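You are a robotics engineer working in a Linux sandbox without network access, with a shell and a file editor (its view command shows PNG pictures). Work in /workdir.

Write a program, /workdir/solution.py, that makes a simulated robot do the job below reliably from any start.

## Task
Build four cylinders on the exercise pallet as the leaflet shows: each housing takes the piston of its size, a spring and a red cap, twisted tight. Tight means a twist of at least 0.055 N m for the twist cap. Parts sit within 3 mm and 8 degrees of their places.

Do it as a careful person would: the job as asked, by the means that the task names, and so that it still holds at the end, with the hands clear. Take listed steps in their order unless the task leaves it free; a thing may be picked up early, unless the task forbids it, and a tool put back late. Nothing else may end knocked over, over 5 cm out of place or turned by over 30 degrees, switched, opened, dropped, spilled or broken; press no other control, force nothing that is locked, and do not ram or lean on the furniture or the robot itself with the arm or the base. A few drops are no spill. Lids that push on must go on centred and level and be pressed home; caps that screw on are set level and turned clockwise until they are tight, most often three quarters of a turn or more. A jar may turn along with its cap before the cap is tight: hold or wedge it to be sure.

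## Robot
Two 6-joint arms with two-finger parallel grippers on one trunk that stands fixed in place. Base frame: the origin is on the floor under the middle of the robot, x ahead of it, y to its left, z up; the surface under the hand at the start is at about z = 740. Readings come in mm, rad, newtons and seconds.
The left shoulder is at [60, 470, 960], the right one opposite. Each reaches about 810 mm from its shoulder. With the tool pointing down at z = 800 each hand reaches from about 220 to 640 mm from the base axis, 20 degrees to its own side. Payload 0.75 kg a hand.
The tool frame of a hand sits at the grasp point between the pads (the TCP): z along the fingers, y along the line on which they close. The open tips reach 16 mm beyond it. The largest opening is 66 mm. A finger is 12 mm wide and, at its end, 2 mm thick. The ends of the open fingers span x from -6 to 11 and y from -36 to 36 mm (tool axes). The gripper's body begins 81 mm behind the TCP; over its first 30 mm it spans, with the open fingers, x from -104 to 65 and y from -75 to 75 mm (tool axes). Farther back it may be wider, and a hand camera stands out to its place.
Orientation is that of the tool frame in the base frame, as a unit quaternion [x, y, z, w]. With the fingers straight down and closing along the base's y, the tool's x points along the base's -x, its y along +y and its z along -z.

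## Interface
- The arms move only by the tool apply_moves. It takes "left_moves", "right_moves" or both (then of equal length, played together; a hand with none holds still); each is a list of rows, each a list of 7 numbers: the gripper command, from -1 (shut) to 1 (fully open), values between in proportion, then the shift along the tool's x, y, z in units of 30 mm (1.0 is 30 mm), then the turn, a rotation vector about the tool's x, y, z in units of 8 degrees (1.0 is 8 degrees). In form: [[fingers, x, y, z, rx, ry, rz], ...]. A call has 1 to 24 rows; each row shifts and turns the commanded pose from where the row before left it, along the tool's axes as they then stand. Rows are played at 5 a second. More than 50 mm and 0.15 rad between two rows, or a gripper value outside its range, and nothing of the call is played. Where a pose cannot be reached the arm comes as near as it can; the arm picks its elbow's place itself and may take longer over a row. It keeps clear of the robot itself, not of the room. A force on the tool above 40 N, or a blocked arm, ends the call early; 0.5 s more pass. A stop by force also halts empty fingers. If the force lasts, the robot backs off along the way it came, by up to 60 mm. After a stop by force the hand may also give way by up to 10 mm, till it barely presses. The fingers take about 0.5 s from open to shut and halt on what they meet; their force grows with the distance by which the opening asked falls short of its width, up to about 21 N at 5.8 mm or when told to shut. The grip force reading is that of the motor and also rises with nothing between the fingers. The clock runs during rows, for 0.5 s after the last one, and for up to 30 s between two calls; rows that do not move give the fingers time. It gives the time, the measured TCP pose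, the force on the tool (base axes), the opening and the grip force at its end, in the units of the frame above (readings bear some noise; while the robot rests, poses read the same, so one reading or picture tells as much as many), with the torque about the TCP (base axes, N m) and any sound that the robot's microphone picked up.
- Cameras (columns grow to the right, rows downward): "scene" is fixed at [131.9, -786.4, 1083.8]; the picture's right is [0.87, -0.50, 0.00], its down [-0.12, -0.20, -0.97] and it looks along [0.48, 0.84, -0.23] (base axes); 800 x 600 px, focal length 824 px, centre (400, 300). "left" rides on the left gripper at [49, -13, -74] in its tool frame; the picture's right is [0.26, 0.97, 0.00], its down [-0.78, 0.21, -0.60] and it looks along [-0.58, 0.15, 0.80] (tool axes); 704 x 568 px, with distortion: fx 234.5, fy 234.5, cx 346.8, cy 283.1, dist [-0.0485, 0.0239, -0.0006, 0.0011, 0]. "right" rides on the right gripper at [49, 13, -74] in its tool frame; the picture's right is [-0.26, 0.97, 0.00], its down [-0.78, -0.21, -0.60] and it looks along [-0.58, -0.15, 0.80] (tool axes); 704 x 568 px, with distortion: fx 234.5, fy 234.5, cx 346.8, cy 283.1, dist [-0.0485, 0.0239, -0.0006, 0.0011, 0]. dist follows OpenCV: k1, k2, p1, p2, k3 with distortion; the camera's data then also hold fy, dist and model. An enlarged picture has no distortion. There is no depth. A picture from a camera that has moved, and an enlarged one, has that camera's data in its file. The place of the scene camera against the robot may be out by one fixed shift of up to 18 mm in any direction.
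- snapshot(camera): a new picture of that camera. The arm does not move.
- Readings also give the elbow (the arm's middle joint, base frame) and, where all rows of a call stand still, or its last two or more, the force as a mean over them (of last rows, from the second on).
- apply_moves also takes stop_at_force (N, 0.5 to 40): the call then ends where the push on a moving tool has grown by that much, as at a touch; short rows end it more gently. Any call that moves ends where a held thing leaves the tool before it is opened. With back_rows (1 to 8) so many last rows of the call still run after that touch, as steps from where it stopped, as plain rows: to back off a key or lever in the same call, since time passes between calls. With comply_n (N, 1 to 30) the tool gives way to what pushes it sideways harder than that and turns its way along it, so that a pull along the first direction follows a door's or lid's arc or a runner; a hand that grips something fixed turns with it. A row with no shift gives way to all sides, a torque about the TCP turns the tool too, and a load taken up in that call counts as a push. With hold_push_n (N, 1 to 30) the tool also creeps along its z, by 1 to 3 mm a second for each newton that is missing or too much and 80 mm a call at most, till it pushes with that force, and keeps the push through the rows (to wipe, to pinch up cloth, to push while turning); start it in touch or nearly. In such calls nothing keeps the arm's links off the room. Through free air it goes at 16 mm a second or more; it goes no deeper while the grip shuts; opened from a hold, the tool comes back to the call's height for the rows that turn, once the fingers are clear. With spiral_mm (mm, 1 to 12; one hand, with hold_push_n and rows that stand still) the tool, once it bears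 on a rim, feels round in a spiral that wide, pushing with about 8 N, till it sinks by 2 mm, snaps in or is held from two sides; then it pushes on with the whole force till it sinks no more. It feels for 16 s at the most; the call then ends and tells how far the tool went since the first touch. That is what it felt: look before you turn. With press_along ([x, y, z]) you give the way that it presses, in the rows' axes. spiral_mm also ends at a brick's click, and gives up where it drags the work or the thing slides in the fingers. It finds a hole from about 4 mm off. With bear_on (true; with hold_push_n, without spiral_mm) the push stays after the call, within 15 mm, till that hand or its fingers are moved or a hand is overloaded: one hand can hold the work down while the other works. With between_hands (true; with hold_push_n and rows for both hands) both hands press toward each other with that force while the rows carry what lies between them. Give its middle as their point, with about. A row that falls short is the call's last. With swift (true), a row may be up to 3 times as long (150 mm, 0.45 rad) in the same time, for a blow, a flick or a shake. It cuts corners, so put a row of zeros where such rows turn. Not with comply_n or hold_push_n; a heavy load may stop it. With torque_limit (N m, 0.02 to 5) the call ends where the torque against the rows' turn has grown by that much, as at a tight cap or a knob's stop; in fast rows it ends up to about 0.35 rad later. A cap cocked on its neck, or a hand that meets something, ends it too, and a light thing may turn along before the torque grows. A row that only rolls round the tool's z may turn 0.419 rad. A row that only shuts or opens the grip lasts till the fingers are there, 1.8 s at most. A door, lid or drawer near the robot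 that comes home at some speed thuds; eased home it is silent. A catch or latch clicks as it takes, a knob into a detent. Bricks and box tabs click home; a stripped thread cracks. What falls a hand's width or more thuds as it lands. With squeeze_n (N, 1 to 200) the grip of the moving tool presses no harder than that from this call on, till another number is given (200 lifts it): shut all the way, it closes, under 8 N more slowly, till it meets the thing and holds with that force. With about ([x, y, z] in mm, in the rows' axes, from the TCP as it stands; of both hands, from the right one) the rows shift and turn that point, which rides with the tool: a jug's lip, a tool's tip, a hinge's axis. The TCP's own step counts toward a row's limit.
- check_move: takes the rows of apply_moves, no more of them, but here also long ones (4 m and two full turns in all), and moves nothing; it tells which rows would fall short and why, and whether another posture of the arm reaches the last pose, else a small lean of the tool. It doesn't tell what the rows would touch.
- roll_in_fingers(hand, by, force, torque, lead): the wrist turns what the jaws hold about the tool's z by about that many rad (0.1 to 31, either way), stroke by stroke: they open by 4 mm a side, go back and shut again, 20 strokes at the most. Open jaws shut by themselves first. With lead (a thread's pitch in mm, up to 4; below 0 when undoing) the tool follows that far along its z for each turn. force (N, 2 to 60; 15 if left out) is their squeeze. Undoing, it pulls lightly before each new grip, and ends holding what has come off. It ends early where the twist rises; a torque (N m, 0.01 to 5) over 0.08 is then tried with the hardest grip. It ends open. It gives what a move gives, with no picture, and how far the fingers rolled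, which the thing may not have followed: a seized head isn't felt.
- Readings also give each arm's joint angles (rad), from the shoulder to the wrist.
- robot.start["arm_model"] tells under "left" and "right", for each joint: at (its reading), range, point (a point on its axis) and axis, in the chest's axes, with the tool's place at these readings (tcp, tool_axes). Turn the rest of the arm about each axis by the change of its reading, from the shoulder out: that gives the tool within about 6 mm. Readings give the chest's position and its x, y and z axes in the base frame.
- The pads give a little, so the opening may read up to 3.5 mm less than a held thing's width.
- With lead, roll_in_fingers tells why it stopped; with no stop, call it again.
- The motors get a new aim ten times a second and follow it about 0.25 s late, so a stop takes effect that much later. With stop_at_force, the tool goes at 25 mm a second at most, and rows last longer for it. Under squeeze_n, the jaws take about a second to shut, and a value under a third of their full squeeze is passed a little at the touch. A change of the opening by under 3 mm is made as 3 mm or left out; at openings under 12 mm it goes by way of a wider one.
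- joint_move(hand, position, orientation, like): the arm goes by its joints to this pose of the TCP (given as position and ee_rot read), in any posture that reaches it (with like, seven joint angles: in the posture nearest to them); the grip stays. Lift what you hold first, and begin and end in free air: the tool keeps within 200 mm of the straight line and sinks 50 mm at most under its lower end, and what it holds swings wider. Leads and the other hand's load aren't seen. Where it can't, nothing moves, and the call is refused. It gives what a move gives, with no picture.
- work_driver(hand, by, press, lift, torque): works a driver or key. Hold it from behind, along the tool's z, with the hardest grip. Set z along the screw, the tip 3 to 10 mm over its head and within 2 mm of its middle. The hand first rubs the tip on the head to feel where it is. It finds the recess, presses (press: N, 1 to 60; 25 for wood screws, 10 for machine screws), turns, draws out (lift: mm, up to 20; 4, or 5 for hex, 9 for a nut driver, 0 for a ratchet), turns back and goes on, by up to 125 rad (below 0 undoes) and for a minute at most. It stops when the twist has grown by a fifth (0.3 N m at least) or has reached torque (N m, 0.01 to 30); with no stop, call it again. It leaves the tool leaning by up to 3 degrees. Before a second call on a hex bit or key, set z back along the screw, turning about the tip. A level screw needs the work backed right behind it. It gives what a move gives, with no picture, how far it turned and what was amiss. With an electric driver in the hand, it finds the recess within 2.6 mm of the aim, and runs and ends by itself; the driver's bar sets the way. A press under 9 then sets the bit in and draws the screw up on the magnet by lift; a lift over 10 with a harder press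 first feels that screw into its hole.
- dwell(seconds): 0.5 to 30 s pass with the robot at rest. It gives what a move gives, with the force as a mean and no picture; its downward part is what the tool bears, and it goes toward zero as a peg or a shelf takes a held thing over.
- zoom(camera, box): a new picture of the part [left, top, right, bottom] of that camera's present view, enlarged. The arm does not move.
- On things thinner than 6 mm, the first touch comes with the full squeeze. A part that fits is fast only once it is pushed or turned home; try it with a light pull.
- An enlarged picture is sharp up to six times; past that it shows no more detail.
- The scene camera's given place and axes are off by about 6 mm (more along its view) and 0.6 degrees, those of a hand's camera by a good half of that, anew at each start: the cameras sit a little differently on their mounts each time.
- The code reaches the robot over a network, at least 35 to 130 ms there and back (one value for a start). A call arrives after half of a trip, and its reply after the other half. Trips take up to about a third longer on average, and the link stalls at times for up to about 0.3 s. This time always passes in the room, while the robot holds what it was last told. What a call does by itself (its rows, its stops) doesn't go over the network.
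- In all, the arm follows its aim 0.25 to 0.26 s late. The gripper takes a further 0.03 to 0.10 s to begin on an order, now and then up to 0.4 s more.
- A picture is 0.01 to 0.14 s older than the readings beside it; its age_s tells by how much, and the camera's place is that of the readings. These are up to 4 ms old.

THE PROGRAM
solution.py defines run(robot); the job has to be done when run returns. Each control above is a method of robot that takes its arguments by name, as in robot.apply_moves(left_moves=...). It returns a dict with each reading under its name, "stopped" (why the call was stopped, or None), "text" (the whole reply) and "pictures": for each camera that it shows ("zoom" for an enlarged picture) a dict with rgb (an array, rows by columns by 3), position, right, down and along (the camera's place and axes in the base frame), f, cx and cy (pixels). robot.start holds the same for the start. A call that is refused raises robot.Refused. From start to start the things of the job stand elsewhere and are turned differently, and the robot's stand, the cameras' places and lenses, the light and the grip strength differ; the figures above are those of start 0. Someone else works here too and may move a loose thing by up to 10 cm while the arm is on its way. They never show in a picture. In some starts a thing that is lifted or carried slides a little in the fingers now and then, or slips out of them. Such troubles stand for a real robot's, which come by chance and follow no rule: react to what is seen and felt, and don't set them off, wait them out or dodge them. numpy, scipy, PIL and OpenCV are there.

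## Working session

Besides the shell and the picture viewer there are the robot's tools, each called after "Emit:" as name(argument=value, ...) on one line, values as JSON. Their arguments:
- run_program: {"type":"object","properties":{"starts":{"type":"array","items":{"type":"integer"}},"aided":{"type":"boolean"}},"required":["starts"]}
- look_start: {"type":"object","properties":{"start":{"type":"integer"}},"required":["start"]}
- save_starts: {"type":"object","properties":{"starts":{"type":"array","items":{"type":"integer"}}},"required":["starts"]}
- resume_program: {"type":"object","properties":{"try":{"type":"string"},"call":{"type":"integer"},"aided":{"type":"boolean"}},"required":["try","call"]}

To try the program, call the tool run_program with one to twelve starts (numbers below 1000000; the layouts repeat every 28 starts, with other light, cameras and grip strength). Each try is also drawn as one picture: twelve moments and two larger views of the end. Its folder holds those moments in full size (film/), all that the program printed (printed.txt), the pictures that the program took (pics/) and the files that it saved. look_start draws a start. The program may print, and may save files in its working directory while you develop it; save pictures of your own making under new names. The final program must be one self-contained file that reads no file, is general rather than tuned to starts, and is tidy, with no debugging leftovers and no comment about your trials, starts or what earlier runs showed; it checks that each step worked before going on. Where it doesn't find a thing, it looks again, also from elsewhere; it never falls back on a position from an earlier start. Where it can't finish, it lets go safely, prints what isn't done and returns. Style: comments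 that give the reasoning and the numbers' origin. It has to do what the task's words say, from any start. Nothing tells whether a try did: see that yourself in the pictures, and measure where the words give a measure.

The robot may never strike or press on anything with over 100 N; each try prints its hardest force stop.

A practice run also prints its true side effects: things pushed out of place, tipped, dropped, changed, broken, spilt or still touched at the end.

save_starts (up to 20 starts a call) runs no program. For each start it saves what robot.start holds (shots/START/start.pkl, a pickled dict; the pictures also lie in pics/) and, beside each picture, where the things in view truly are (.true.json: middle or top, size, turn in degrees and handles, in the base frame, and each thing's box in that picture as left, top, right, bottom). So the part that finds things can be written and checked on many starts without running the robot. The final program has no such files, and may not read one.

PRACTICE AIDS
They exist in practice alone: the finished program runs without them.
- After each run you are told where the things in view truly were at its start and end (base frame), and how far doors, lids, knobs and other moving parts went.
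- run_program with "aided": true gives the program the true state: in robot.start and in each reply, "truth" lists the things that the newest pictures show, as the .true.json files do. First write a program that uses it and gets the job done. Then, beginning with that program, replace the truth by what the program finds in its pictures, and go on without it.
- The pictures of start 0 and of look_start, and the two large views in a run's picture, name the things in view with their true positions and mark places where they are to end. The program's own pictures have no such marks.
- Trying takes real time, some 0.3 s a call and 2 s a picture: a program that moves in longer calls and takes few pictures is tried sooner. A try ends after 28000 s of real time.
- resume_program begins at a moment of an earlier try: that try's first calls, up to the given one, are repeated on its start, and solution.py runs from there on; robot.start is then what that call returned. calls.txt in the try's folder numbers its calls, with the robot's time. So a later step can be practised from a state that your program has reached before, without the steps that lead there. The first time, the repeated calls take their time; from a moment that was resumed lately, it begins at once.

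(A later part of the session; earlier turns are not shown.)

View /workdir/v/m.png

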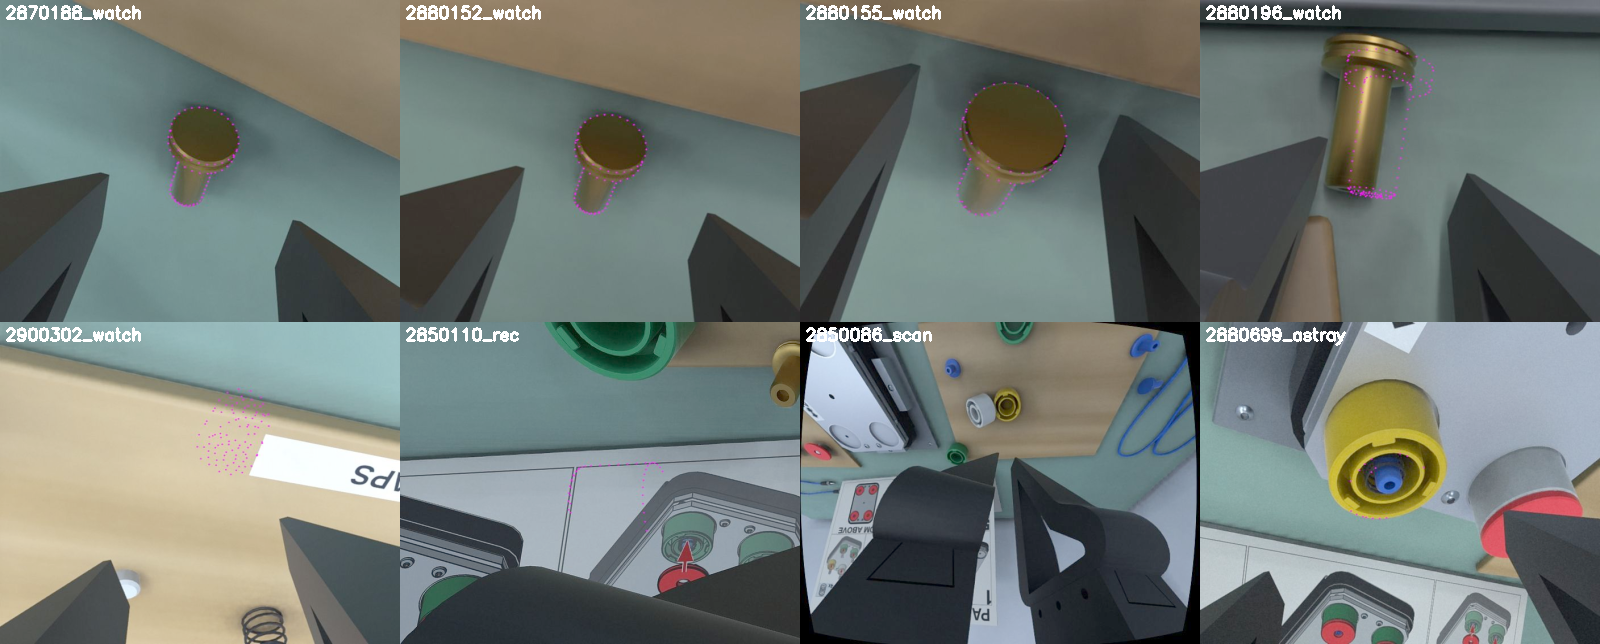

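```bash
cd /workdir && wc -l src/*.py && cat src/a_base.py src/b_vision.py
```

```text
  115 src/a_base.py
  310 src/b_vision.py
  152 src/c_parts.py
  273 src/d_arm.py
   65 src/e_room.py
  108 src/f_finding.py
  133 src/g_calibration.py
  201 src/h_planning.py
  523 src/i_job.py
 1880 total
import itertools
from contextlib import suppress
from dataclasses import dataclass
from functools import cache
from operator import itemgetter

import cv2
import numpy as np
from numpy.lib.stride_tricks import sliding_window_view
from scipy.optimize import least_squares
from scipy.spatial import ConvexHull
from scipy.spatial.transform import Rotation

# ---------------------------------------------------------------- geometry

UP = np.array([0.0, 0.0, 1.0])
DEG = np.pi / 180
norm = np.linalg.norm
SCORE = itemgetter(0)  # fits and options are tuples that begin with their score or cost


def unit(v):
    v = np.asarray(v, float)
    return v / np.maximum(norm(v, axis=-1, keepdims=True), 1e-12)


def rot(v):
    """The rotation matrix of a rotation vector."""
    return cv2.Rodrigues(np.asarray(v, float))[0]


def rotvec(R):
    return Rotation.from_matrix(R).as_rotvec()


def angle(a, b):
    return np.arccos(np.clip(unit(a) @ unit(b), -1, 1))


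def swing(a, b):
    """The least rotation that takes direction a to direction b."""
    return rot(unit(np.cross(a, b)) * angle(a, b))


def pose(R=np.eye(3), p=(0, 0, 0)):
    T = np.eye(4)
    T[:3, :3], T[:3, 3] = R, p
    return T


def inv(T):
    return pose(T[:3, :3].T, -T[:3, :3].T @ T[:3, 3])


def apply(T, P):
    return np.asarray(P, float) @ T[:3, :3].T + T[:3, 3]


def shifted(T, d):
    return pose(T[:3, :3], T[:3, 3] + d)


def turned(T, R, about):
    return pose(R @ T[:3, :3], about + R @ (T[:3, 3] - about))


def level(az):
    return np.array([np.cos(az), np.sin(az), 0.0])


def between(A, B, t):
    """The pose a share t of the way from A to B."""
    return pose(A[:3, :3] @ rot(t * rotvec(A[:3, :3].T @ B[:3, :3])), A[:3, 3] + t * (B[:3, 3] - A[:3, 3]))


def apart(A, B):
    """The distance and the angle between two poses."""
    return norm(A[:3, 3] - B[:3, 3]), norm(rotvec(A[:3, :3].T @ B[:3, :3]))


# DEV-BEGIN
np.set_printoptions(precision=1, suppress=True, linewidth=200)
SHOWN = [0]
QUIET = [False]
ROBOT = [None]


def note(*a):
    with open("log.txt", "a") as f:
        print("#%d" % getattr(ROBOT[0], "n", 0), *[("%.2f" % x if isinstance(x, (float, np.floating)) else x) for x in a], file=f)


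def show(v, items, name, extra=None):
    if QUIET[0]:
        return
    im = v.rgb[:, :, ::-1].copy()
    for S, T in items:
        for u in v.outline(S, T)[1][::2]:
            cv2.circle(im, tuple(np.round(u * 16).astype(int)), 14, (255, 0, 255), -1, cv2.LINE_AA, 4)
    n = getattr(ROBOT[0], "n", 0)
    cv2.imwrite(f"x{n:04d}_{name.replace(' ', '_')}.jpg", im, [cv2.IMWRITE_JPEG_QUALITY, 80])
    import pickle
    if KEEP[0]:
        np.savez(f"x{n:04d}_{name}", png=cv2.imencode(".png", v.rgb)[1], f=v.f, centre=v.centre, camera=v.camera, table=v.table,
                 rest=np.frombuffer(pickle.dumps(([(NAME(S), T) for S, T in v.covers], [(NAME(S), T) for S, T in items], extra)), np.uint8))


KEEP = [True]
NAMES = {}


def NAME(S):
    return NAMES.get(id(S)) or getattr(S, 'width', None)

# DEV-END
from a_base import *  # DEV
# ---------------------------------------------------------------- shapes
# A shape tells which of its edges a camera sees: points, tangents, and for
# each the direction in which the picture gets brighter (zero if unknown).


def ring(r, z, bright=0, centre=(0, 0), step=1.5):
    n = max(12, int(2 * np.pi * r / step))
    a = np.arange(n) * 2 * np.pi / n
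    out = np.c_[np.cos(a), np.sin(a), np.zeros(n)]
    return np.c_[r * out + [*centre, z], np.cross(UP, out), bright * out]


def stroke(a, b, bright=(0, 0, 0), step=1.5):
    a, b = np.asarray(a, float), np.asarray(b, float)
    n = max(2, int(norm(b - a) / step))
    t = (np.arange(n)[:, None] + 0.5) / n
    return np.c_[a + t * (b - a), np.tile([*unit(b - a), *bright], (n, 1))]


class Turned:
    """A part of revolution, z up from its foot. Blocks are (r0, r1, z0, z1),
    rims (r, z, +1 if brighter outside), walls (r, z0, z1). A small rim gets as
    many points as a large one, since it tells as much."""
    freedom = 5

    def __init__(self, colour, blocks, rims, walls, step):
        self.colour, self.walls, self.step = colour, walls, step
        self.rims = np.concatenate([ring(*r, step=min(step, r[0] / 7)) for r in rims])
        self.radius = max(b[1] for b in blocks)
        self.height = max(b[3] for b in blocks)
        solid = np.zeros((300, 240), np.uint8)  # 0.1 mm cells, z from -2
        for r0, r1, z0, z1 in blocks:
            solid[round(z0 * 10) + 20:round(z1 * 10) + 21, round(r0 * 10):round(r1 * 10) + 1] = 1
        self.solid = cv2.erode(solid, np.ones((5, 5), np.uint8))

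    def hides(self, P, eye):
        d = unit(eye - P)
        mid = (([0, 0, self.height / 2] - P) * d).sum(1)
        reach = np.hypot(self.radius, self.height / 2)
        hidden = norm(P + d * np.maximum(mid, 0)[:, None] - [0, 0, self.height / 2], axis=1) < reach
        t = np.maximum(mid[hidden, None] + np.arange(-reach, reach, 0.7), 0.5)
        X = P[hidden, None] + d[hidden, None] * t[..., None]
        i = np.clip(X[..., 2] * 10 + 20.5, 0, 299).astype(int)
        j = np.minimum(np.hypot(X[..., 0], X[..., 1]) * 10 + 0.5, 239).astype(int)
        hidden[hidden] = self.solid[i, j].any(1)
        return hidden

    def edges(self, eye):
        E = [self.rims]
        for (r, z0, z1), s in itertools.product(self.walls, (1, -1)):
            a = np.arctan2(eye[1], eye[0]) + s * np.arccos(min(1, r / np.hypot(*eye[:2])))
            E.append(stroke(r * level(a) + z0 * UP, r * level(a) + z1 * UP, step=self.step))
        E = np.concatenate(E)
        return E[~self.hides(E[:, :3], eye)]


class Convex:
    """A convex solid that may stand in the line of sight."""

    def __init__(self, corners):
        self.corners = np.array(corners, float)
        self.faces = np.unique(ConvexHull(self.corners).equations.round(6), axis=0)

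    def hides(self, P, eye):
        a = P @ self.faces[:, :3].T + self.faces[:, 3]
        b = self.faces[:, :3] @ eye + self.faces[:, 3]
        t = a / np.where(a == b, 1e-9, a - b)
        enter = np.where(a > 0, t, 0).max(1)
        leave = np.where(b > 0, t, 1).min(1)
        return (enter < leave) & ~((a > 0) & (b > 0)).any(1)


def finger_corners(side, width, length):
    """The hand's frame has the tool's axes and its origin midway between the
    fingertips. A fingertip is 10 x 1.5 mm; the slopes of its four faces were
    measured in the hand cameras' pictures."""
    return [[x, side * (width / 2 + y), -d] for d in (0, length)
            for x in (-5.05 - 0.343 * d, 5.05 + 0.193 * d)
            for y in (0.14 + 0.093 * d, 1.68 + 0.463 * d)]


class Fingers:
    freedom, colour = 3, None

    def __init__(self, width):
        self.width = width
        self.solids = []
        for s in (1, -1):
            self.solids.append(Convex(finger_corners(s, width, 60)))
            self.solids.append(Convex([[x, s * (width / 2 + y), z] for x, z in
                                       ((-22, -46), (14, -46), (-32, -62), (25, -58), (-32, -100), (25, -100))
                                       for y in (7, 28)]))

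    def hides(self, P, eye):
        return np.any([c.hides(P, eye) for c in self.solids], 0)

    def edges(self, eye):
        E = []
        for s in (1, -1):
            C = np.array(finger_corners(s, self.width, 25))
            ray = C - eye
            side = np.cross(ray.mean(0), [0, 1, 0])
            flat = np.c_[ray[:, 1], ray @ unit(side)] / (ray @ unit(ray.mean(0)))[:, None]
            hull = ConvexHull(flat).vertices
            for i, j in zip(hull, np.roll(hull, 1)):
                if min(i, j) < 4:  # corners 4 to 7 are only where the model ends
                    out = unit(np.cross(ray[i], ray[j]))
                    E.append(stroke(C[i], C[j], out * np.sign(out @ (C[i] - C.mean(0))), 0.8))
        return np.concatenate(E)


class Coil:
    """The spring: black wire, so both of its outlines are dark inside."""
    freedom, colour = 6, None
    radius, height, wire = 7.0, 17.45, 0.45

    def __init__(self):
        turn = np.linspace(0, 5.47, 490)
        z = np.interp(turn, [0, 0.72, 4.75, 5.47], [0.45, 1.03, 16.42, 17.0])  # its ends are wound close
        self.line = np.c_[6.55 * np.cos(2 * np.pi * turn), 6.55 * np.sin(2 * np.pi * turn), z]
        self.along = unit(np.gradient(self.line, axis=0))

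    def hides(self, P, eye):
        return np.zeros(len(P), bool)

    def edges(self, eye):
        """Only where the ground shows beside the wire; turns that overlap in the picture have no edge between them."""
        line, along = self.line[::3], self.along[::3]
        out = unit(np.cross(along, line - eye))
        E = np.concatenate([np.c_[line + s * self.wire * out, along, s * out] for s in (1, -1)])
        nearest = (unit(E[:, :3] + 0.2 * E[:, 6:] - eye) @ unit(self.line - eye).T).max(1)
        return E[np.sqrt(2 - 2 * np.minimum(nearest, 1)) * norm(E[:, :3] - eye, axis=1) > self.wire + 0.08]


# ---------------------------------------------------------------- pictures


def colours(rgb, table, s=1.0):
    """Which pixels have which colour. Each is taken relative to the bare table,
    which cancels the camera's cast; the bounds lie in the gaps between the
    clusters that the things form in log(red/green) and log(blue/green).
    A strictness s below 1 lets in highlights and reflections too."""
    red, green, blue = np.moveaxis(np.log((rgb + 6.0) / (table + 6.0)), -1, 0)
    a, b, light = (red - green) / s, (blue - green) / s, (red + green + blue) / 3
    return {"green": (a < -0.3) & (b < -0.1), "blue": b > 0.38, "red": a > 0.85,
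            "yellow": (b < -0.6) & (a > 0.1), "brass": (b < -0.48) & (a > 0.1),
            "silver": (abs(a - 0.19 / s) < 0.12 / s ** 2) & (abs(b - 0.07 / s) < 0.13 / s ** 2) & (light > -0.6 / s),
            "table": (np.hypot(a, b) < 0.14) & (light > -0.9), "light": light}


class View:
    """A picture, with its camera's pose (right, down, along as x, y, z) and the
    colour that this camera gives the table."""

    def __init__(self, picture, camera, table):
        self.rgb, self.camera, self.table = picture["rgb"], camera, table
        self.f = picture["f"]
        self.centre = np.array([picture["cx"], picture["cy"]]) - 0.5
        if np.any(picture.get("dist", 0)):
            K = np.array([[self.f, 0, self.centre[0]], [0, picture["fy"], self.centre[1]], [0, 0, 1]])
            flat = K.copy()
            flat[1, 1] = self.f
            self.rgb = cv2.undistort(self.rgb, K, np.array(picture["dist"]), None, flat)
        # The square root evens out the grain between dark and bright parts.
        self.root = np.sqrt(self.rgb.astype(np.float32) + 8)
        self.smooth = cv2.GaussianBlur(self.root, (0, 0), 0.8)
        self.covers = []  # (shape, pose) of things that may stand in the way
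        self.maps = {}

    @property
    def eye(self):
        return self.camera[:3, 3]

    def pixel(self, P):
        d = (P - self.eye) @ self.camera[:3, :3]
        return self.centre + self.f * d[..., :2] / np.maximum(d[..., 2:], 1.0)

    def ray(self, uv):
        xy = (np.asarray(uv, float) - self.centre) / self.f
        return np.concatenate([xy, np.ones_like(xy[..., :1])], -1) @ self.camera[:3, :3].T

    def depth(self, p):
        return (p - self.eye) @ self.camera[:3, 2]

    def sample(self, image, uv):
        uv = uv.astype(np.float32)
        return cv2.remap(image, uv[..., 0], uv[..., 1], cv2.INTER_LINEAR, borderMode=cv2.BORDER_REPLICATE)

    def shows(self, P):
        uv = self.pixel(P)
        seen = (uv > 3).all(1) & (uv < np.array(self.rgb.shape[1::-1]) - 4).all(1) & (self.depth(P) > 15)
        for shape, T in self.covers:
            if seen.any():
                back = inv(T)
                seen[seen] = ~shape.hides(apply(back, P[seen]), apply(back, self.eye))
        return seen

    def outline(self, shape, T, every=1):
        """The visible edges: points, pixels, normals and signs of contrast."""
        E = shape.edges(apply(inv(T), self.eye))[::every]
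        P = apply(T, E[:, :3])
        seen = self.shows(P)
        E, P = E[seen], P[seen]
        uv = self.pixel(P)
        t = unit(self.pixel(P + 0.05 * E[:, 3:6] @ T[:3, :3].T) - uv)
        n = np.c_[-t[:, 1], t[:, 0]]
        sign = np.sign(((self.pixel(P + 0.05 * E[:, 6:] @ T[:3, :3].T) - uv) * n).sum(1))
        return P, uv, n, sign

    def beside(self, colour):
        """1 within 3 pixels of this colour, else 0: only there can a part's edge be."""
        if colour not in self.maps:
            mask = np.ones(self.rgb.shape[:2], np.uint8)
            if colour:
                mask &= colours(self.smooth ** 2 - 8, self.table, 0.45)[colour]
            self.maps[colour] = cv2.dilate(cv2.medianBlur(mask, 3), np.ones((7, 7), np.uint8)).astype(np.float32)
        return self.maps[colour]

    def edge_maps(self, scale, pad, colour):
        """How well an edge fits at each pixel of the shrunk picture: 16
        directions of rising brightness, then 8 of any change of colour."""
        if (scale, pad, colour) not in self.maps:
            im = cv2.resize(self.root, None, fx=scale, fy=scale, interpolation=cv2.INTER_AREA)
            im = cv2.GaussianBlur(im, (0, 0), 0.6)
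            gx, gy = (cv2.Sobel(im, cv2.CV_32F, *k, scale=0.125) for k in ((1, 0), (0, 1)))
            whole = (gx ** 2 + gy ** 2).mean(2) + 1e-6
            full = 255 * (cv2.resize(self.beside(colour), im.shape[1::-1], interpolation=cv2.INTER_AREA) > 0.3)
            maps = []
            for k in range(24):
                g = gx * np.cos(k * np.pi / 8) + gy * np.sin(k * np.pi / 8)
                g = np.maximum(g.mean(2), 0) ** 2 if k < 16 else (g ** 2).mean(2)
                m = (full * g / (g + 0.04) * (g / whole) ** 3).astype(np.uint8)
                m = cv2.blur(cv2.dilate(m, np.ones((2, 2), np.uint8), anchor=(0, 0)), (2, 2))
                maps.append(np.pad(m, pad))
            self.maps[scale, pad, colour] = np.array(maps)
        return self.maps[scale, pad, colour]

    def search(self, shape, guesses, reach, grain, keep=6):
        """Slide each guessed pose over the picture by up to reach mm, in steps
        of about grain mm; the best (score, pose) pairs."""
        per_mm = self.f / max(self.depth(guesses[0][:3, 3]), 30)
        scale = min(1.0, round(1 / (grain * per_mm), 2))
        r = int(reach * per_mm * scale) + 1
        windows = sliding_window_view(self.edge_maps(scale, r + 1, shape.colour), (2 * r + 1,) * 2, (1, 2))
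        found = []
        for T in guesses:
            P, uv, n, sign = self.outline(shape, T, 2)
            if len(P) < 15:
                continue
            way = np.round(np.arctan2(n[:, 1], n[:, 0]) / (np.pi / 8)).astype(int)
            way = np.where(sign == 0, 16 + way % 8, (way + 8 * (sign < 0)) % 16)
            u, v = np.round((uv + 0.5) * scale + 0.5).astype(int).T
            score = windows[way, v, u].sum(0, dtype=np.uint32)
            dv, du = np.unravel_index(score.argmax(), score.shape)
            mid = P.mean(0)
            now, then = self.ray(self.pixel(mid)), self.ray(self.pixel(mid) + np.array([du - r, dv - r]) / scale)
            found.append((score.max() / 255 / (len(P) + 10), shifted(T, (then - now) * self.depth(mid))))
        return sorted(found, key=SCORE, reverse=True)[:keep]

    def refine(self, shape, T, spans=(8, 5, 3, 2), freedom=None):
        """Pull the shape's edges onto the picture's, looking ever fewer pixels
        to each side. Gives the share of its edges that were found, and the pose."""
        free = freedom or shape.freedom
        score = 0.0
        for span in spans:
            P, uv, n, sign = self.outline(shape, T)
            if len(P) < 15:
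                return 0.0, T
            o = np.arange(-1.5 * span - 1, 1.5 * span + 1.1, 0.5)
            line = uv[:, None] + n[:, None] * o[:, None]
            along = np.c_[n[:, 1], -n[:, 0]][:, None]
            profile = sum(self.sample(self.smooth, line + k * along) for k in (-1.5, 0, 1.5)) / 3
            step = profile[:, 2:] - profile[:, :-2]
            g = np.where(sign[:, None] == 0, np.sqrt((step ** 2).mean(2)), sign[:, None] * step.mean(2))
            before, here, after = g[:, :-2], g[:, 1:-1], g[:, 2:]
            peak = np.maximum(here - 0.04, 0) ** 2 * (here > before) * (here >= after)
            strength = peak / (peak + 0.1 ** 2) * self.sample(self.beside(shape.colour), line[:, 2:-2])
            place = o[2:-2] + np.clip(0.25 * (before - after) / np.minimum(before - 2 * here + after, -1e-6), -0.25, 0.25)
            J = np.stack([((self.pixel(P + 0.01 * d) - uv) * n).sum(1) * 100 for d in np.eye(3)], 1)
            mid = P.mean(0)
            J = np.c_[J, np.cross(P - mid, J) @ T[:3, :3]][:, :free]
            if free == 5:  # a part of revolution must tip about a point of its axis
                mid = T[:3, 3] + T[:3, 2] * ((mid - T[:3, 3]) @ T[:3, 2])
                J[:, 3:] = (np.cross(P - mid, J[:, :3]) @ T[:3, :3])[:, :2]
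            x, rows = np.zeros(free), np.arange(len(P))
            for _ in range(6):
                miss = place - (J @ x)[:, None]
                weight = strength * np.exp(-0.5 * (miss / (0.55 * span)) ** 2)
                best = weight.argmax(1)
                w, miss = weight[rows, best], miss[rows, best]
                x += np.linalg.solve((J.T * w) @ J + np.diag([0.05] * 3 + [10.0] * 3)[:free, :free], (J.T * w) @ miss)
            x = np.r_[x, np.zeros(6 - free)]
            T = shifted(turned(T, rot(T[:3, :3] @ x[3:]), mid), x[:3])
            score = w.sum() / (len(w) + 10)
            self.last = P, uv, n, miss, w  # DEV
        return score, T

    def find(self, shape, guesses, reach, grain, keep=6, freedom=None):
        """The best (score, pose) near these guesses. A wide pull can lead edges that lie
        close together astray, so the best slides are also tried with a narrow one."""
        slid = [T for _, T in self.search(shape, guesses, reach, grain, keep)]
        rough = sorted((self.refine(shape, T, (10, 7, 4), freedom) for T in slid), key=SCORE, reverse=True)
        fine = [self.refine(shape, T, (4, 3, 2), freedom) for _, T in rough[:3]]
        fine += [self.refine(shape, T, (2, 2, 2), freedom) for T in slid[:3]]
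        return max(fine, key=SCORE, default=(0.0, guesses[0]))

    def at_depths(self, guesses, mid, steps):
        """The guesses moved along the line of sight by these many mm."""
        return [shifted(T, d * unit(apply(T, mid) - self.eye)) for T in guesses for d in steps]
```

```bash
cd /workdir && cat src/c_parts.py src/f_finding.py
```

```text
from b_vision import *  # DEV
# ---------------------------------------------------------------- the things
# All sizes are in mm and were measured by fitting outlines to enlarged pictures.

TABLE, BOARD, PLATE, POCKET = 740.0, 748.0, 792.7, 3.85
CLEAR = 0.55  # true fits find a larger share of a part's edges than this, false ones a smaller
POCKETS = {"far left": (56, 34.1), "far right": (56, -34.1), "near left": (-56, 34.1), "near right": (-56, -34.1)}


class Pallet:
    """The top plate, seen from its middle: pockets, centre hole, outline, label."""
    freedom, colour = 6, None

    def __init__(self):
        E = [ring(2.75, 0, 1, step=0.7)]
        for c in POCKETS.values():
            E += [ring(21.75, 0, -1, c, 4), ring(20.7, 0, 1, c)]
        L, W, cut = 83.1, 57.2, 11
        C = [(L, W - cut, 0), (L - cut, W, 0), (cut - L, W, 0), (-L, W - cut, 0)]
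        C += [(-x, -y, 0) for x, y, _ in C]
        E += [stroke(a, b, step=2.5) for a, b in zip(C, C[1:] + C[:1])]
        C = np.array([(-22.65, -57.1, 0), (28, -57.1, 0), (28, -41.1, 0), (-22.65, -41.1, 0)])
        E += [stroke(a, b, np.cross(UP, unit(b - a))) for a, b in zip(C, np.roll(C, -1, 0))]
        self.top = np.concatenate(E)
        self.floors = [(ring(20.6, -POCKET, 0, c), c) for c in POCKETS.values()]

    def edges(self, eye):
        E = [self.top]
        for F, c in self.floors:
            d = eye - F[:, :3]
            E.append(F[norm(F[:, :2] - d[:, :2] * F[:, 2:3] / d[:, 2:] - c, axis=1) < 20.2])
        return np.concatenate(E)


@dataclass(eq=False)
class Kind:
    name: str
    shape: object
    hull: list  # cylinders (r, z0, z1) that enclose it
    tilts: tuple  # the ways it can rest: (degrees, number of directions)
    spot: float  # the radius of the patch of colour that it makes from above
    grain: float  # the step in which it is sought in a picture
    grip: float  # the height on its axis at which the fingertips take it
    past: float  # how far they reach past the axis
    width: float  # what lies between them then
    short: float  # how far short of its place it comes down
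    dip: float  # the angle by which it is tipped then: its far edge low, or below 0 its near edge
    # Heights of its foot over the pocket's floor:
    mouth: float  # as it begins to go in
    safe: float  # from which it may be let go
    goal: float  # to which the fingers take it
    seat: float  # when it is home
    hover: float = 1.6  # how far over the mouth it is lined up; more if the piston's rod stands in its way
    beyond: float = 1.5  # how far past its place it is led while it rests on the mouth
    firm: float = 1.5  # the push, in mm of the hand's lag, at which it goes no further
    aside: float = 0.0  # how far a leaning hand keeps its lower corners back, for a thin part
    squeeze: float = 200
    odds: float = 1.0  # what a fit upside down is worth: a bare disc fits anything round, many rings only themselves
    rights: int = 18  # the tilt in degrees from which it still falls onto its foot
    makeshifts: tuple = ()  # other grips on it as it lies: (height on its axis, width, degrees from crosswise)

    def __post_init__(self):
        self.middle = UP * self.shape.height / 2
        self.skin = np.concatenate([ring(r, z, step=6)[:, :3] for r, z0, z1 in self.hull for z in (z0, z1)])
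        self.bulk = Convex(self.skin + 1.5 * unit(self.skin - self.middle))


def housing(colour, bore):
    shape = Turned(colour, [(17.35, 20, 0.65, 24.15), (17.35, 19.4, 0, 25), (bore, 12.3, 0, 24), (0, 20, 0.65, 4)],
                   [(20, 0.65, 0), (20, 24.15, 0), (19.4, 25, 0), (17.35, 25, 1), (12.3, 24, -1), (bore, 24, 1)],
                   [(20, 0.65, 24.15)], 1.5)
    return Kind(colour + " housing", shape, [(20, 0, 25)], ((0, 1), (180, 1), (20, 8), (90, 12)), spot=18, grain=1.0,
                grip=15, past=2, width=40, short=2.8, dip=4 * DEG, mouth=POCKET, safe=2.95, goal=1.4, seat=0, odds=0.6)


def piston(colour, r, dip):
    shape = Turned(colour, [(0, r, 0.5, 3.95), (0, 4.27, 0, 23.8), (0, 3.7, 0, 24.4)],
                   [(r, 0.5, 0), (r, 3.95, 0), (4.27, 23.8, 0), (3.7, 24.4, 0), (1.9, 24.4, 1), (4.27, 3.95, 0)],
                   [(r, 0.5, 3.95), (4.27, 3.95, 23.8)], 0.9)
    return Kind(colour + " piston", shape, [(r, 0, 4), (4.3, 4, 24.4)], ((0, 1), (27, 10), (102, 30)), spot=6, grain=0.7,
                grip=17, past=2, width=8.5, short=2.8, dip=dip * DEG, mouth=24, safe=19, goal=14.5, seat=2.95,
                odds=0, makeshifts=((2.2, 2 * r, 0), (12.2, 25, 90)))


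PALLET = Pallet()
GREEN, YELLOW, SILVER = housing("green", 10.8), housing("yellow", 10.8), housing("silver", 8.5)
BLUE, BRASS = piston("blue", 9.75, 7), piston("brass", 7.8, 4)  # the brass one has less play, and wedges if tipped far
ROD_ENDS = {kind: Turned(kind.shape.colour, [(0, 4.27, 0, 23.8), (0, 3.7, 0, 24.4)],
                         [(4.27, 23.8, 0), (3.7, 24.4, 0), (1.9, 24.4, 1)], [(4.27, 22, 23.8)], 0.4) for kind in (BLUE, BRASS)}
SPRING = Kind("black spring", Coil(), [(7, 0, 17.45)], ((0, 1), (90, 19)), spot=6, grain=0.5,
              grip=11.5, past=2, width=14, short=1.8, dip=-8 * DEG, mouth=26.4, safe=23.8, goal=20.5, seat=6.4,
              hover=2.4, beyond=0, squeeze=8, makeshifts=((8.7, 18, 0), (8.7, 19, 90)))
CAP = Kind("red cap", Turned("red", [(4.9, 20, 4.4, 7.2), (5.2, 19.2, 4.4, 8), (13.2, 14.6, -0.3, 7.2), (4.9, 7.5, 2.2, 7.2)],
                             [(20, 4.4, 0), (20, 7.2, 0), (4.9, 7.4, 1), (14.6, -0.3, 0), (13.2, -0.3, 0), (7.5, 2.2, 0)],
                             [(20, 4.4, 7.2)], 1.5),
           [(15, 0, 4.4), (20, 4.4, 8)], ((0, 1), (180, 1), (18, 6)), spot=18, grain=1.0,
           grip=4.5, past=0, width=40, short=2.8, dip=2 * DEG, mouth=25.4, safe=24.7, goal=22.6, seat=21.95,
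           hover=2.9, beyond=1, firm=2.2, aside=2.3, odds=1.35, rights=84)
KINDS = GREEN, YELLOW, SILVER, CAP, BLUE, BRASS, SPRING  # the large ones first

# What the leaflet shows in each pocket, in the order of its steps. The far
# pockets come first, so that no hand has to reach over a part just set in.
LEAFLET = {"far left": (SILVER, BRASS, SPRING, CAP), "far right": (YELLOW, BLUE, SPRING, CAP),
           "near left": (GREEN, BLUE, SPRING, CAP), "near right": (GREEN, BLUE, SPRING, CAP)}


def tipped(T, mid, tilts):
    """T, tipped about its point mid by each (degrees, number of directions)."""
    return [turned(T, rot(T[:3, :3] @ level(2 * np.pi * k / n) * t * DEG), apply(T, mid))
            for t, n in tilts for k in range(n)]


def outside(flat, height):
    """The distance from a prism, given those from its wall and from its ends."""
    return np.hypot(np.maximum(flat, 0), np.maximum(height, 0)) + np.minimum(np.maximum(flat, height), 0)


class Part:
    def __init__(self, kind, T):
        self.kind, self.pose = kind, T
        self.gaps = None  # mm by mm round it, the distance from the board and the hoses

    @property
    def middle(self):
        return apply(self.pose, self.kind.middle)

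    @property
    def lowest(self):
        return apply(self.pose, self.kind.skin)[:, 2].min()

    @property
    def lies(self):
        return abs(self.pose[2, 2]) < 0.5

    @property
    def flipped(self):
        return self.pose[2, 2] < -0.7 and self.kind is not SPRING

    def distance(self, P):
        Q = apply(inv(self.pose), P)
        r = np.hypot(Q[:, 0], Q[:, 1])
        return np.min([outside(r - R, np.maximum(z0 - Q[:, 2], Q[:, 2] - z1)) for R, z0, z1 in self.kind.hull])

    def headroom(self, P):
        """The least distance of these points from the low things round it.
        Off its map there may be a plug, 10 mm high, anywhere."""
        if self.gaps is None:
            return np.inf
        cell = np.round(P[:, :2] - self.middle[:2]).astype(int) + len(self.gaps) // 2
        mapped = ((cell >= 0) & (cell < len(self.gaps))).all(1)
        flat = np.where(mapped, self.gaps[tuple(np.where(mapped, cell.T, 0))], -30)
        return outside(flat, P[:, 2] - np.where(mapped, BOARD, TABLE + 10)).min()
from e_room import *  # DEV
# ---------------------------------------------------------------- finding parts


def disc(r):
    a = np.arange(-int(r), int(r) + 1)
    return (np.hypot(*np.meshgrid(a, a)) <= r).astype(np.uint8)


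def mean_in(mask, r):
    return cv2.filter2D(mask.astype(np.float32), -1, disc(r) / disc(r).sum())


class Ground:
    """A picture laid flat at the height of its middle, a cell to the mm."""

    def __init__(self, view, middle, half):
        steps = np.arange(-half, half + 1.0)
        self.points = middle + np.stack(np.meshgrid(steps, steps, [0], indexing="ij"), -1)[:, :, 0]
        self.seen = view.shows(self.points.reshape(-1, 3)).reshape(len(steps), -1)
        blur = 0.3 * view.f / view.depth(middle)
        self.rgb = view.sample(cv2.GaussianBlur(view.rgb, (0, 0), blur), view.pixel(self.points))
        self.seen &= self.rgb.any(-1)  # the corners that undistorting leaves empty
        self.colour = colours(self.rgb, view.table)

    def shows(self, p, r):
        """Whether all within r of p is in the picture."""
        near = norm(self.points - p, axis=-1) < r
        return near.sum() > 3 * r * r and self.seen[near].all()

    def spots(self, kind):
        """Patches of the kind's colour and size as (score, point), the clearest first."""
        colour = self.colour
        if kind is SPRING:  # the ground shows through it: it is only darker than what is round it
            light = colour["light"].astype(np.float32)
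            mask = cv2.morphologyEx(light, cv2.MORPH_CLOSE, disc(11)) - light > 0.22
            mask &= mean_in(colour["blue"] | colour["green"] | colour["brass"] | colour["red"], 3) < 0.1
        else:
            mask = colour[kind.shape.colour]
        mask, r = mask & self.seen, kind.spot
        near, far = 1.3 * r + 6, 1.3 * r + 12
        around = (mean_in(mask, far) * far ** 2 - mean_in(mask, near) * near ** 2) / (far ** 2 - near ** 2)
        score = cv2.GaussianBlur(mean_in(mask, r) - around, (0, 0), 2)
        peaks = (score == cv2.dilate(score, disc(r + 5))) & (score > 0.3) & (mean_in(self.seen, r + 4) > 0.97)
        return sorted(zip(score[peaks], self.points[peaks]), key=SCORE, reverse=True)

    def gaps(self):
        """For each cell, how far it is from the board or anything else on the table."""
        taken = (mean_in(self.seen & ~self.colour["table"], 1.5) > 0.6).astype(np.uint8)
        return cv2.distanceTransform(1 - taken, cv2.DIST_L2, 3).clip(0, 30) - cv2.distanceTransform(taken, cv2.DIST_L2, 3).clip(0, 30)


def sight(view, kind, T, reach, tilts, depth):
    """Fit a part within reach mm of pose T, and depth mm nearer or farther."""
    guesses = tipped(T, kind.middle, tilts)
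    if kind is SPRING:
        guesses = [G @ pose(about_z(k * np.pi / 3)) for G in guesses for k in range(6)]
    return view.find(kind.shape, view.at_depths(guesses, kind.middle, (-depth, 0, depth)), reach, kind.grain)


def likeliest(kind, fits):
    return max(fits, key=lambda fit: fit[0] * (kind.odds if Part(kind, fit[1]).flipped else 1))


def identify(view, kind, p):
    """Fit a part at a spot, however it rests. The first fit may have got only
    the widest part of its outline right, so tilts round that one are tried too."""
    first = likeliest(kind, [sight(view, kind, pose(p=p - kind.middle), 10, [tilt], 7) for tilt in kind.tilts])
    if kind is SPRING or first[0] < 0.25:
        return first
    return likeliest(kind, [first, sight(view, kind, first[1], 5, ((0, 1), (6, 6), (12, 12), (18, 18)), 3)])


def tinted(view, kind, T):
    """The share of the part's body, at pose T, that has its colour in the picture."""
    if kind is SPRING:
        return 1.0
    P = apply(T, np.concatenate([ring(0.8 * r, z, step=r / 3)[:, :3] for r, z0, z1 in kind.hull for z in np.arange(z0 + 1, z1, 3)]))
    return colours(view.sample(view.rgb, view.pixel(P)[None]), view.table, 0.7)[kind.shape.colour].mean()


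def coiled_round(view, T):
    """Whether a spring stands round the rod of the piston at pose T. Beside a bare rod the colour
    changes smoothly, and this measure of its kinks is about 0.1; a wire makes it 0.2 to 0.7."""
    level_with_top = T[:3, 3] + 20.5 * UP
    toward = np.arctan2(*(view.eye - level_with_top)[1::-1])
    across = np.arange(4.7, 7.7, 0.15)[:, None] * level(toward + np.pi / 2)
    P = np.array([level_with_top + d * level(toward) + side * across for d in np.arange(-2.5, 2.6, 0.5) for side in (1, -1)])
    lines = view.sample(view.smooth, view.pixel(P)) / np.sqrt(view.table + 8)
    return np.median(norm(lines[:, 8:] + lines[:, :-8] - 2 * lines[:, 4:-4], axis=-1).max(1)) > 0.15


def end_bare(view, kind, T):
    """Whether the end of the piston's rod shows all round: a spring that stood too high would cross it."""
    P = apply(T, ring(2.9, 24.4, step=0.3)[:, :3])
    return colours(view.sample(view.rgb, view.pixel(P)[None]), view.table, 0.7)[kind.shape.colour].mean() > 0.93


def settled(part, eye, trust):
    """What stands on a flat surface is quite upright, and what lies on the table rests on it: a few
    degrees are the fit's error, and so is a distance from the eye that is more than trust mm out."""
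    axis, height = part.pose[:3, 2], part.lowest - TABLE
    if abs(axis[2]) > np.cos(5 * DEG):
        part.pose = turned(part.pose, swing(axis, UP * np.sign(axis[2])), part.middle)
    elif height < 4:
        ray = eye - part.middle
        part.pose = shifted(part.pose, ray / ray[2] * (np.clip(height, -trust, trust) - height))
    return part
```

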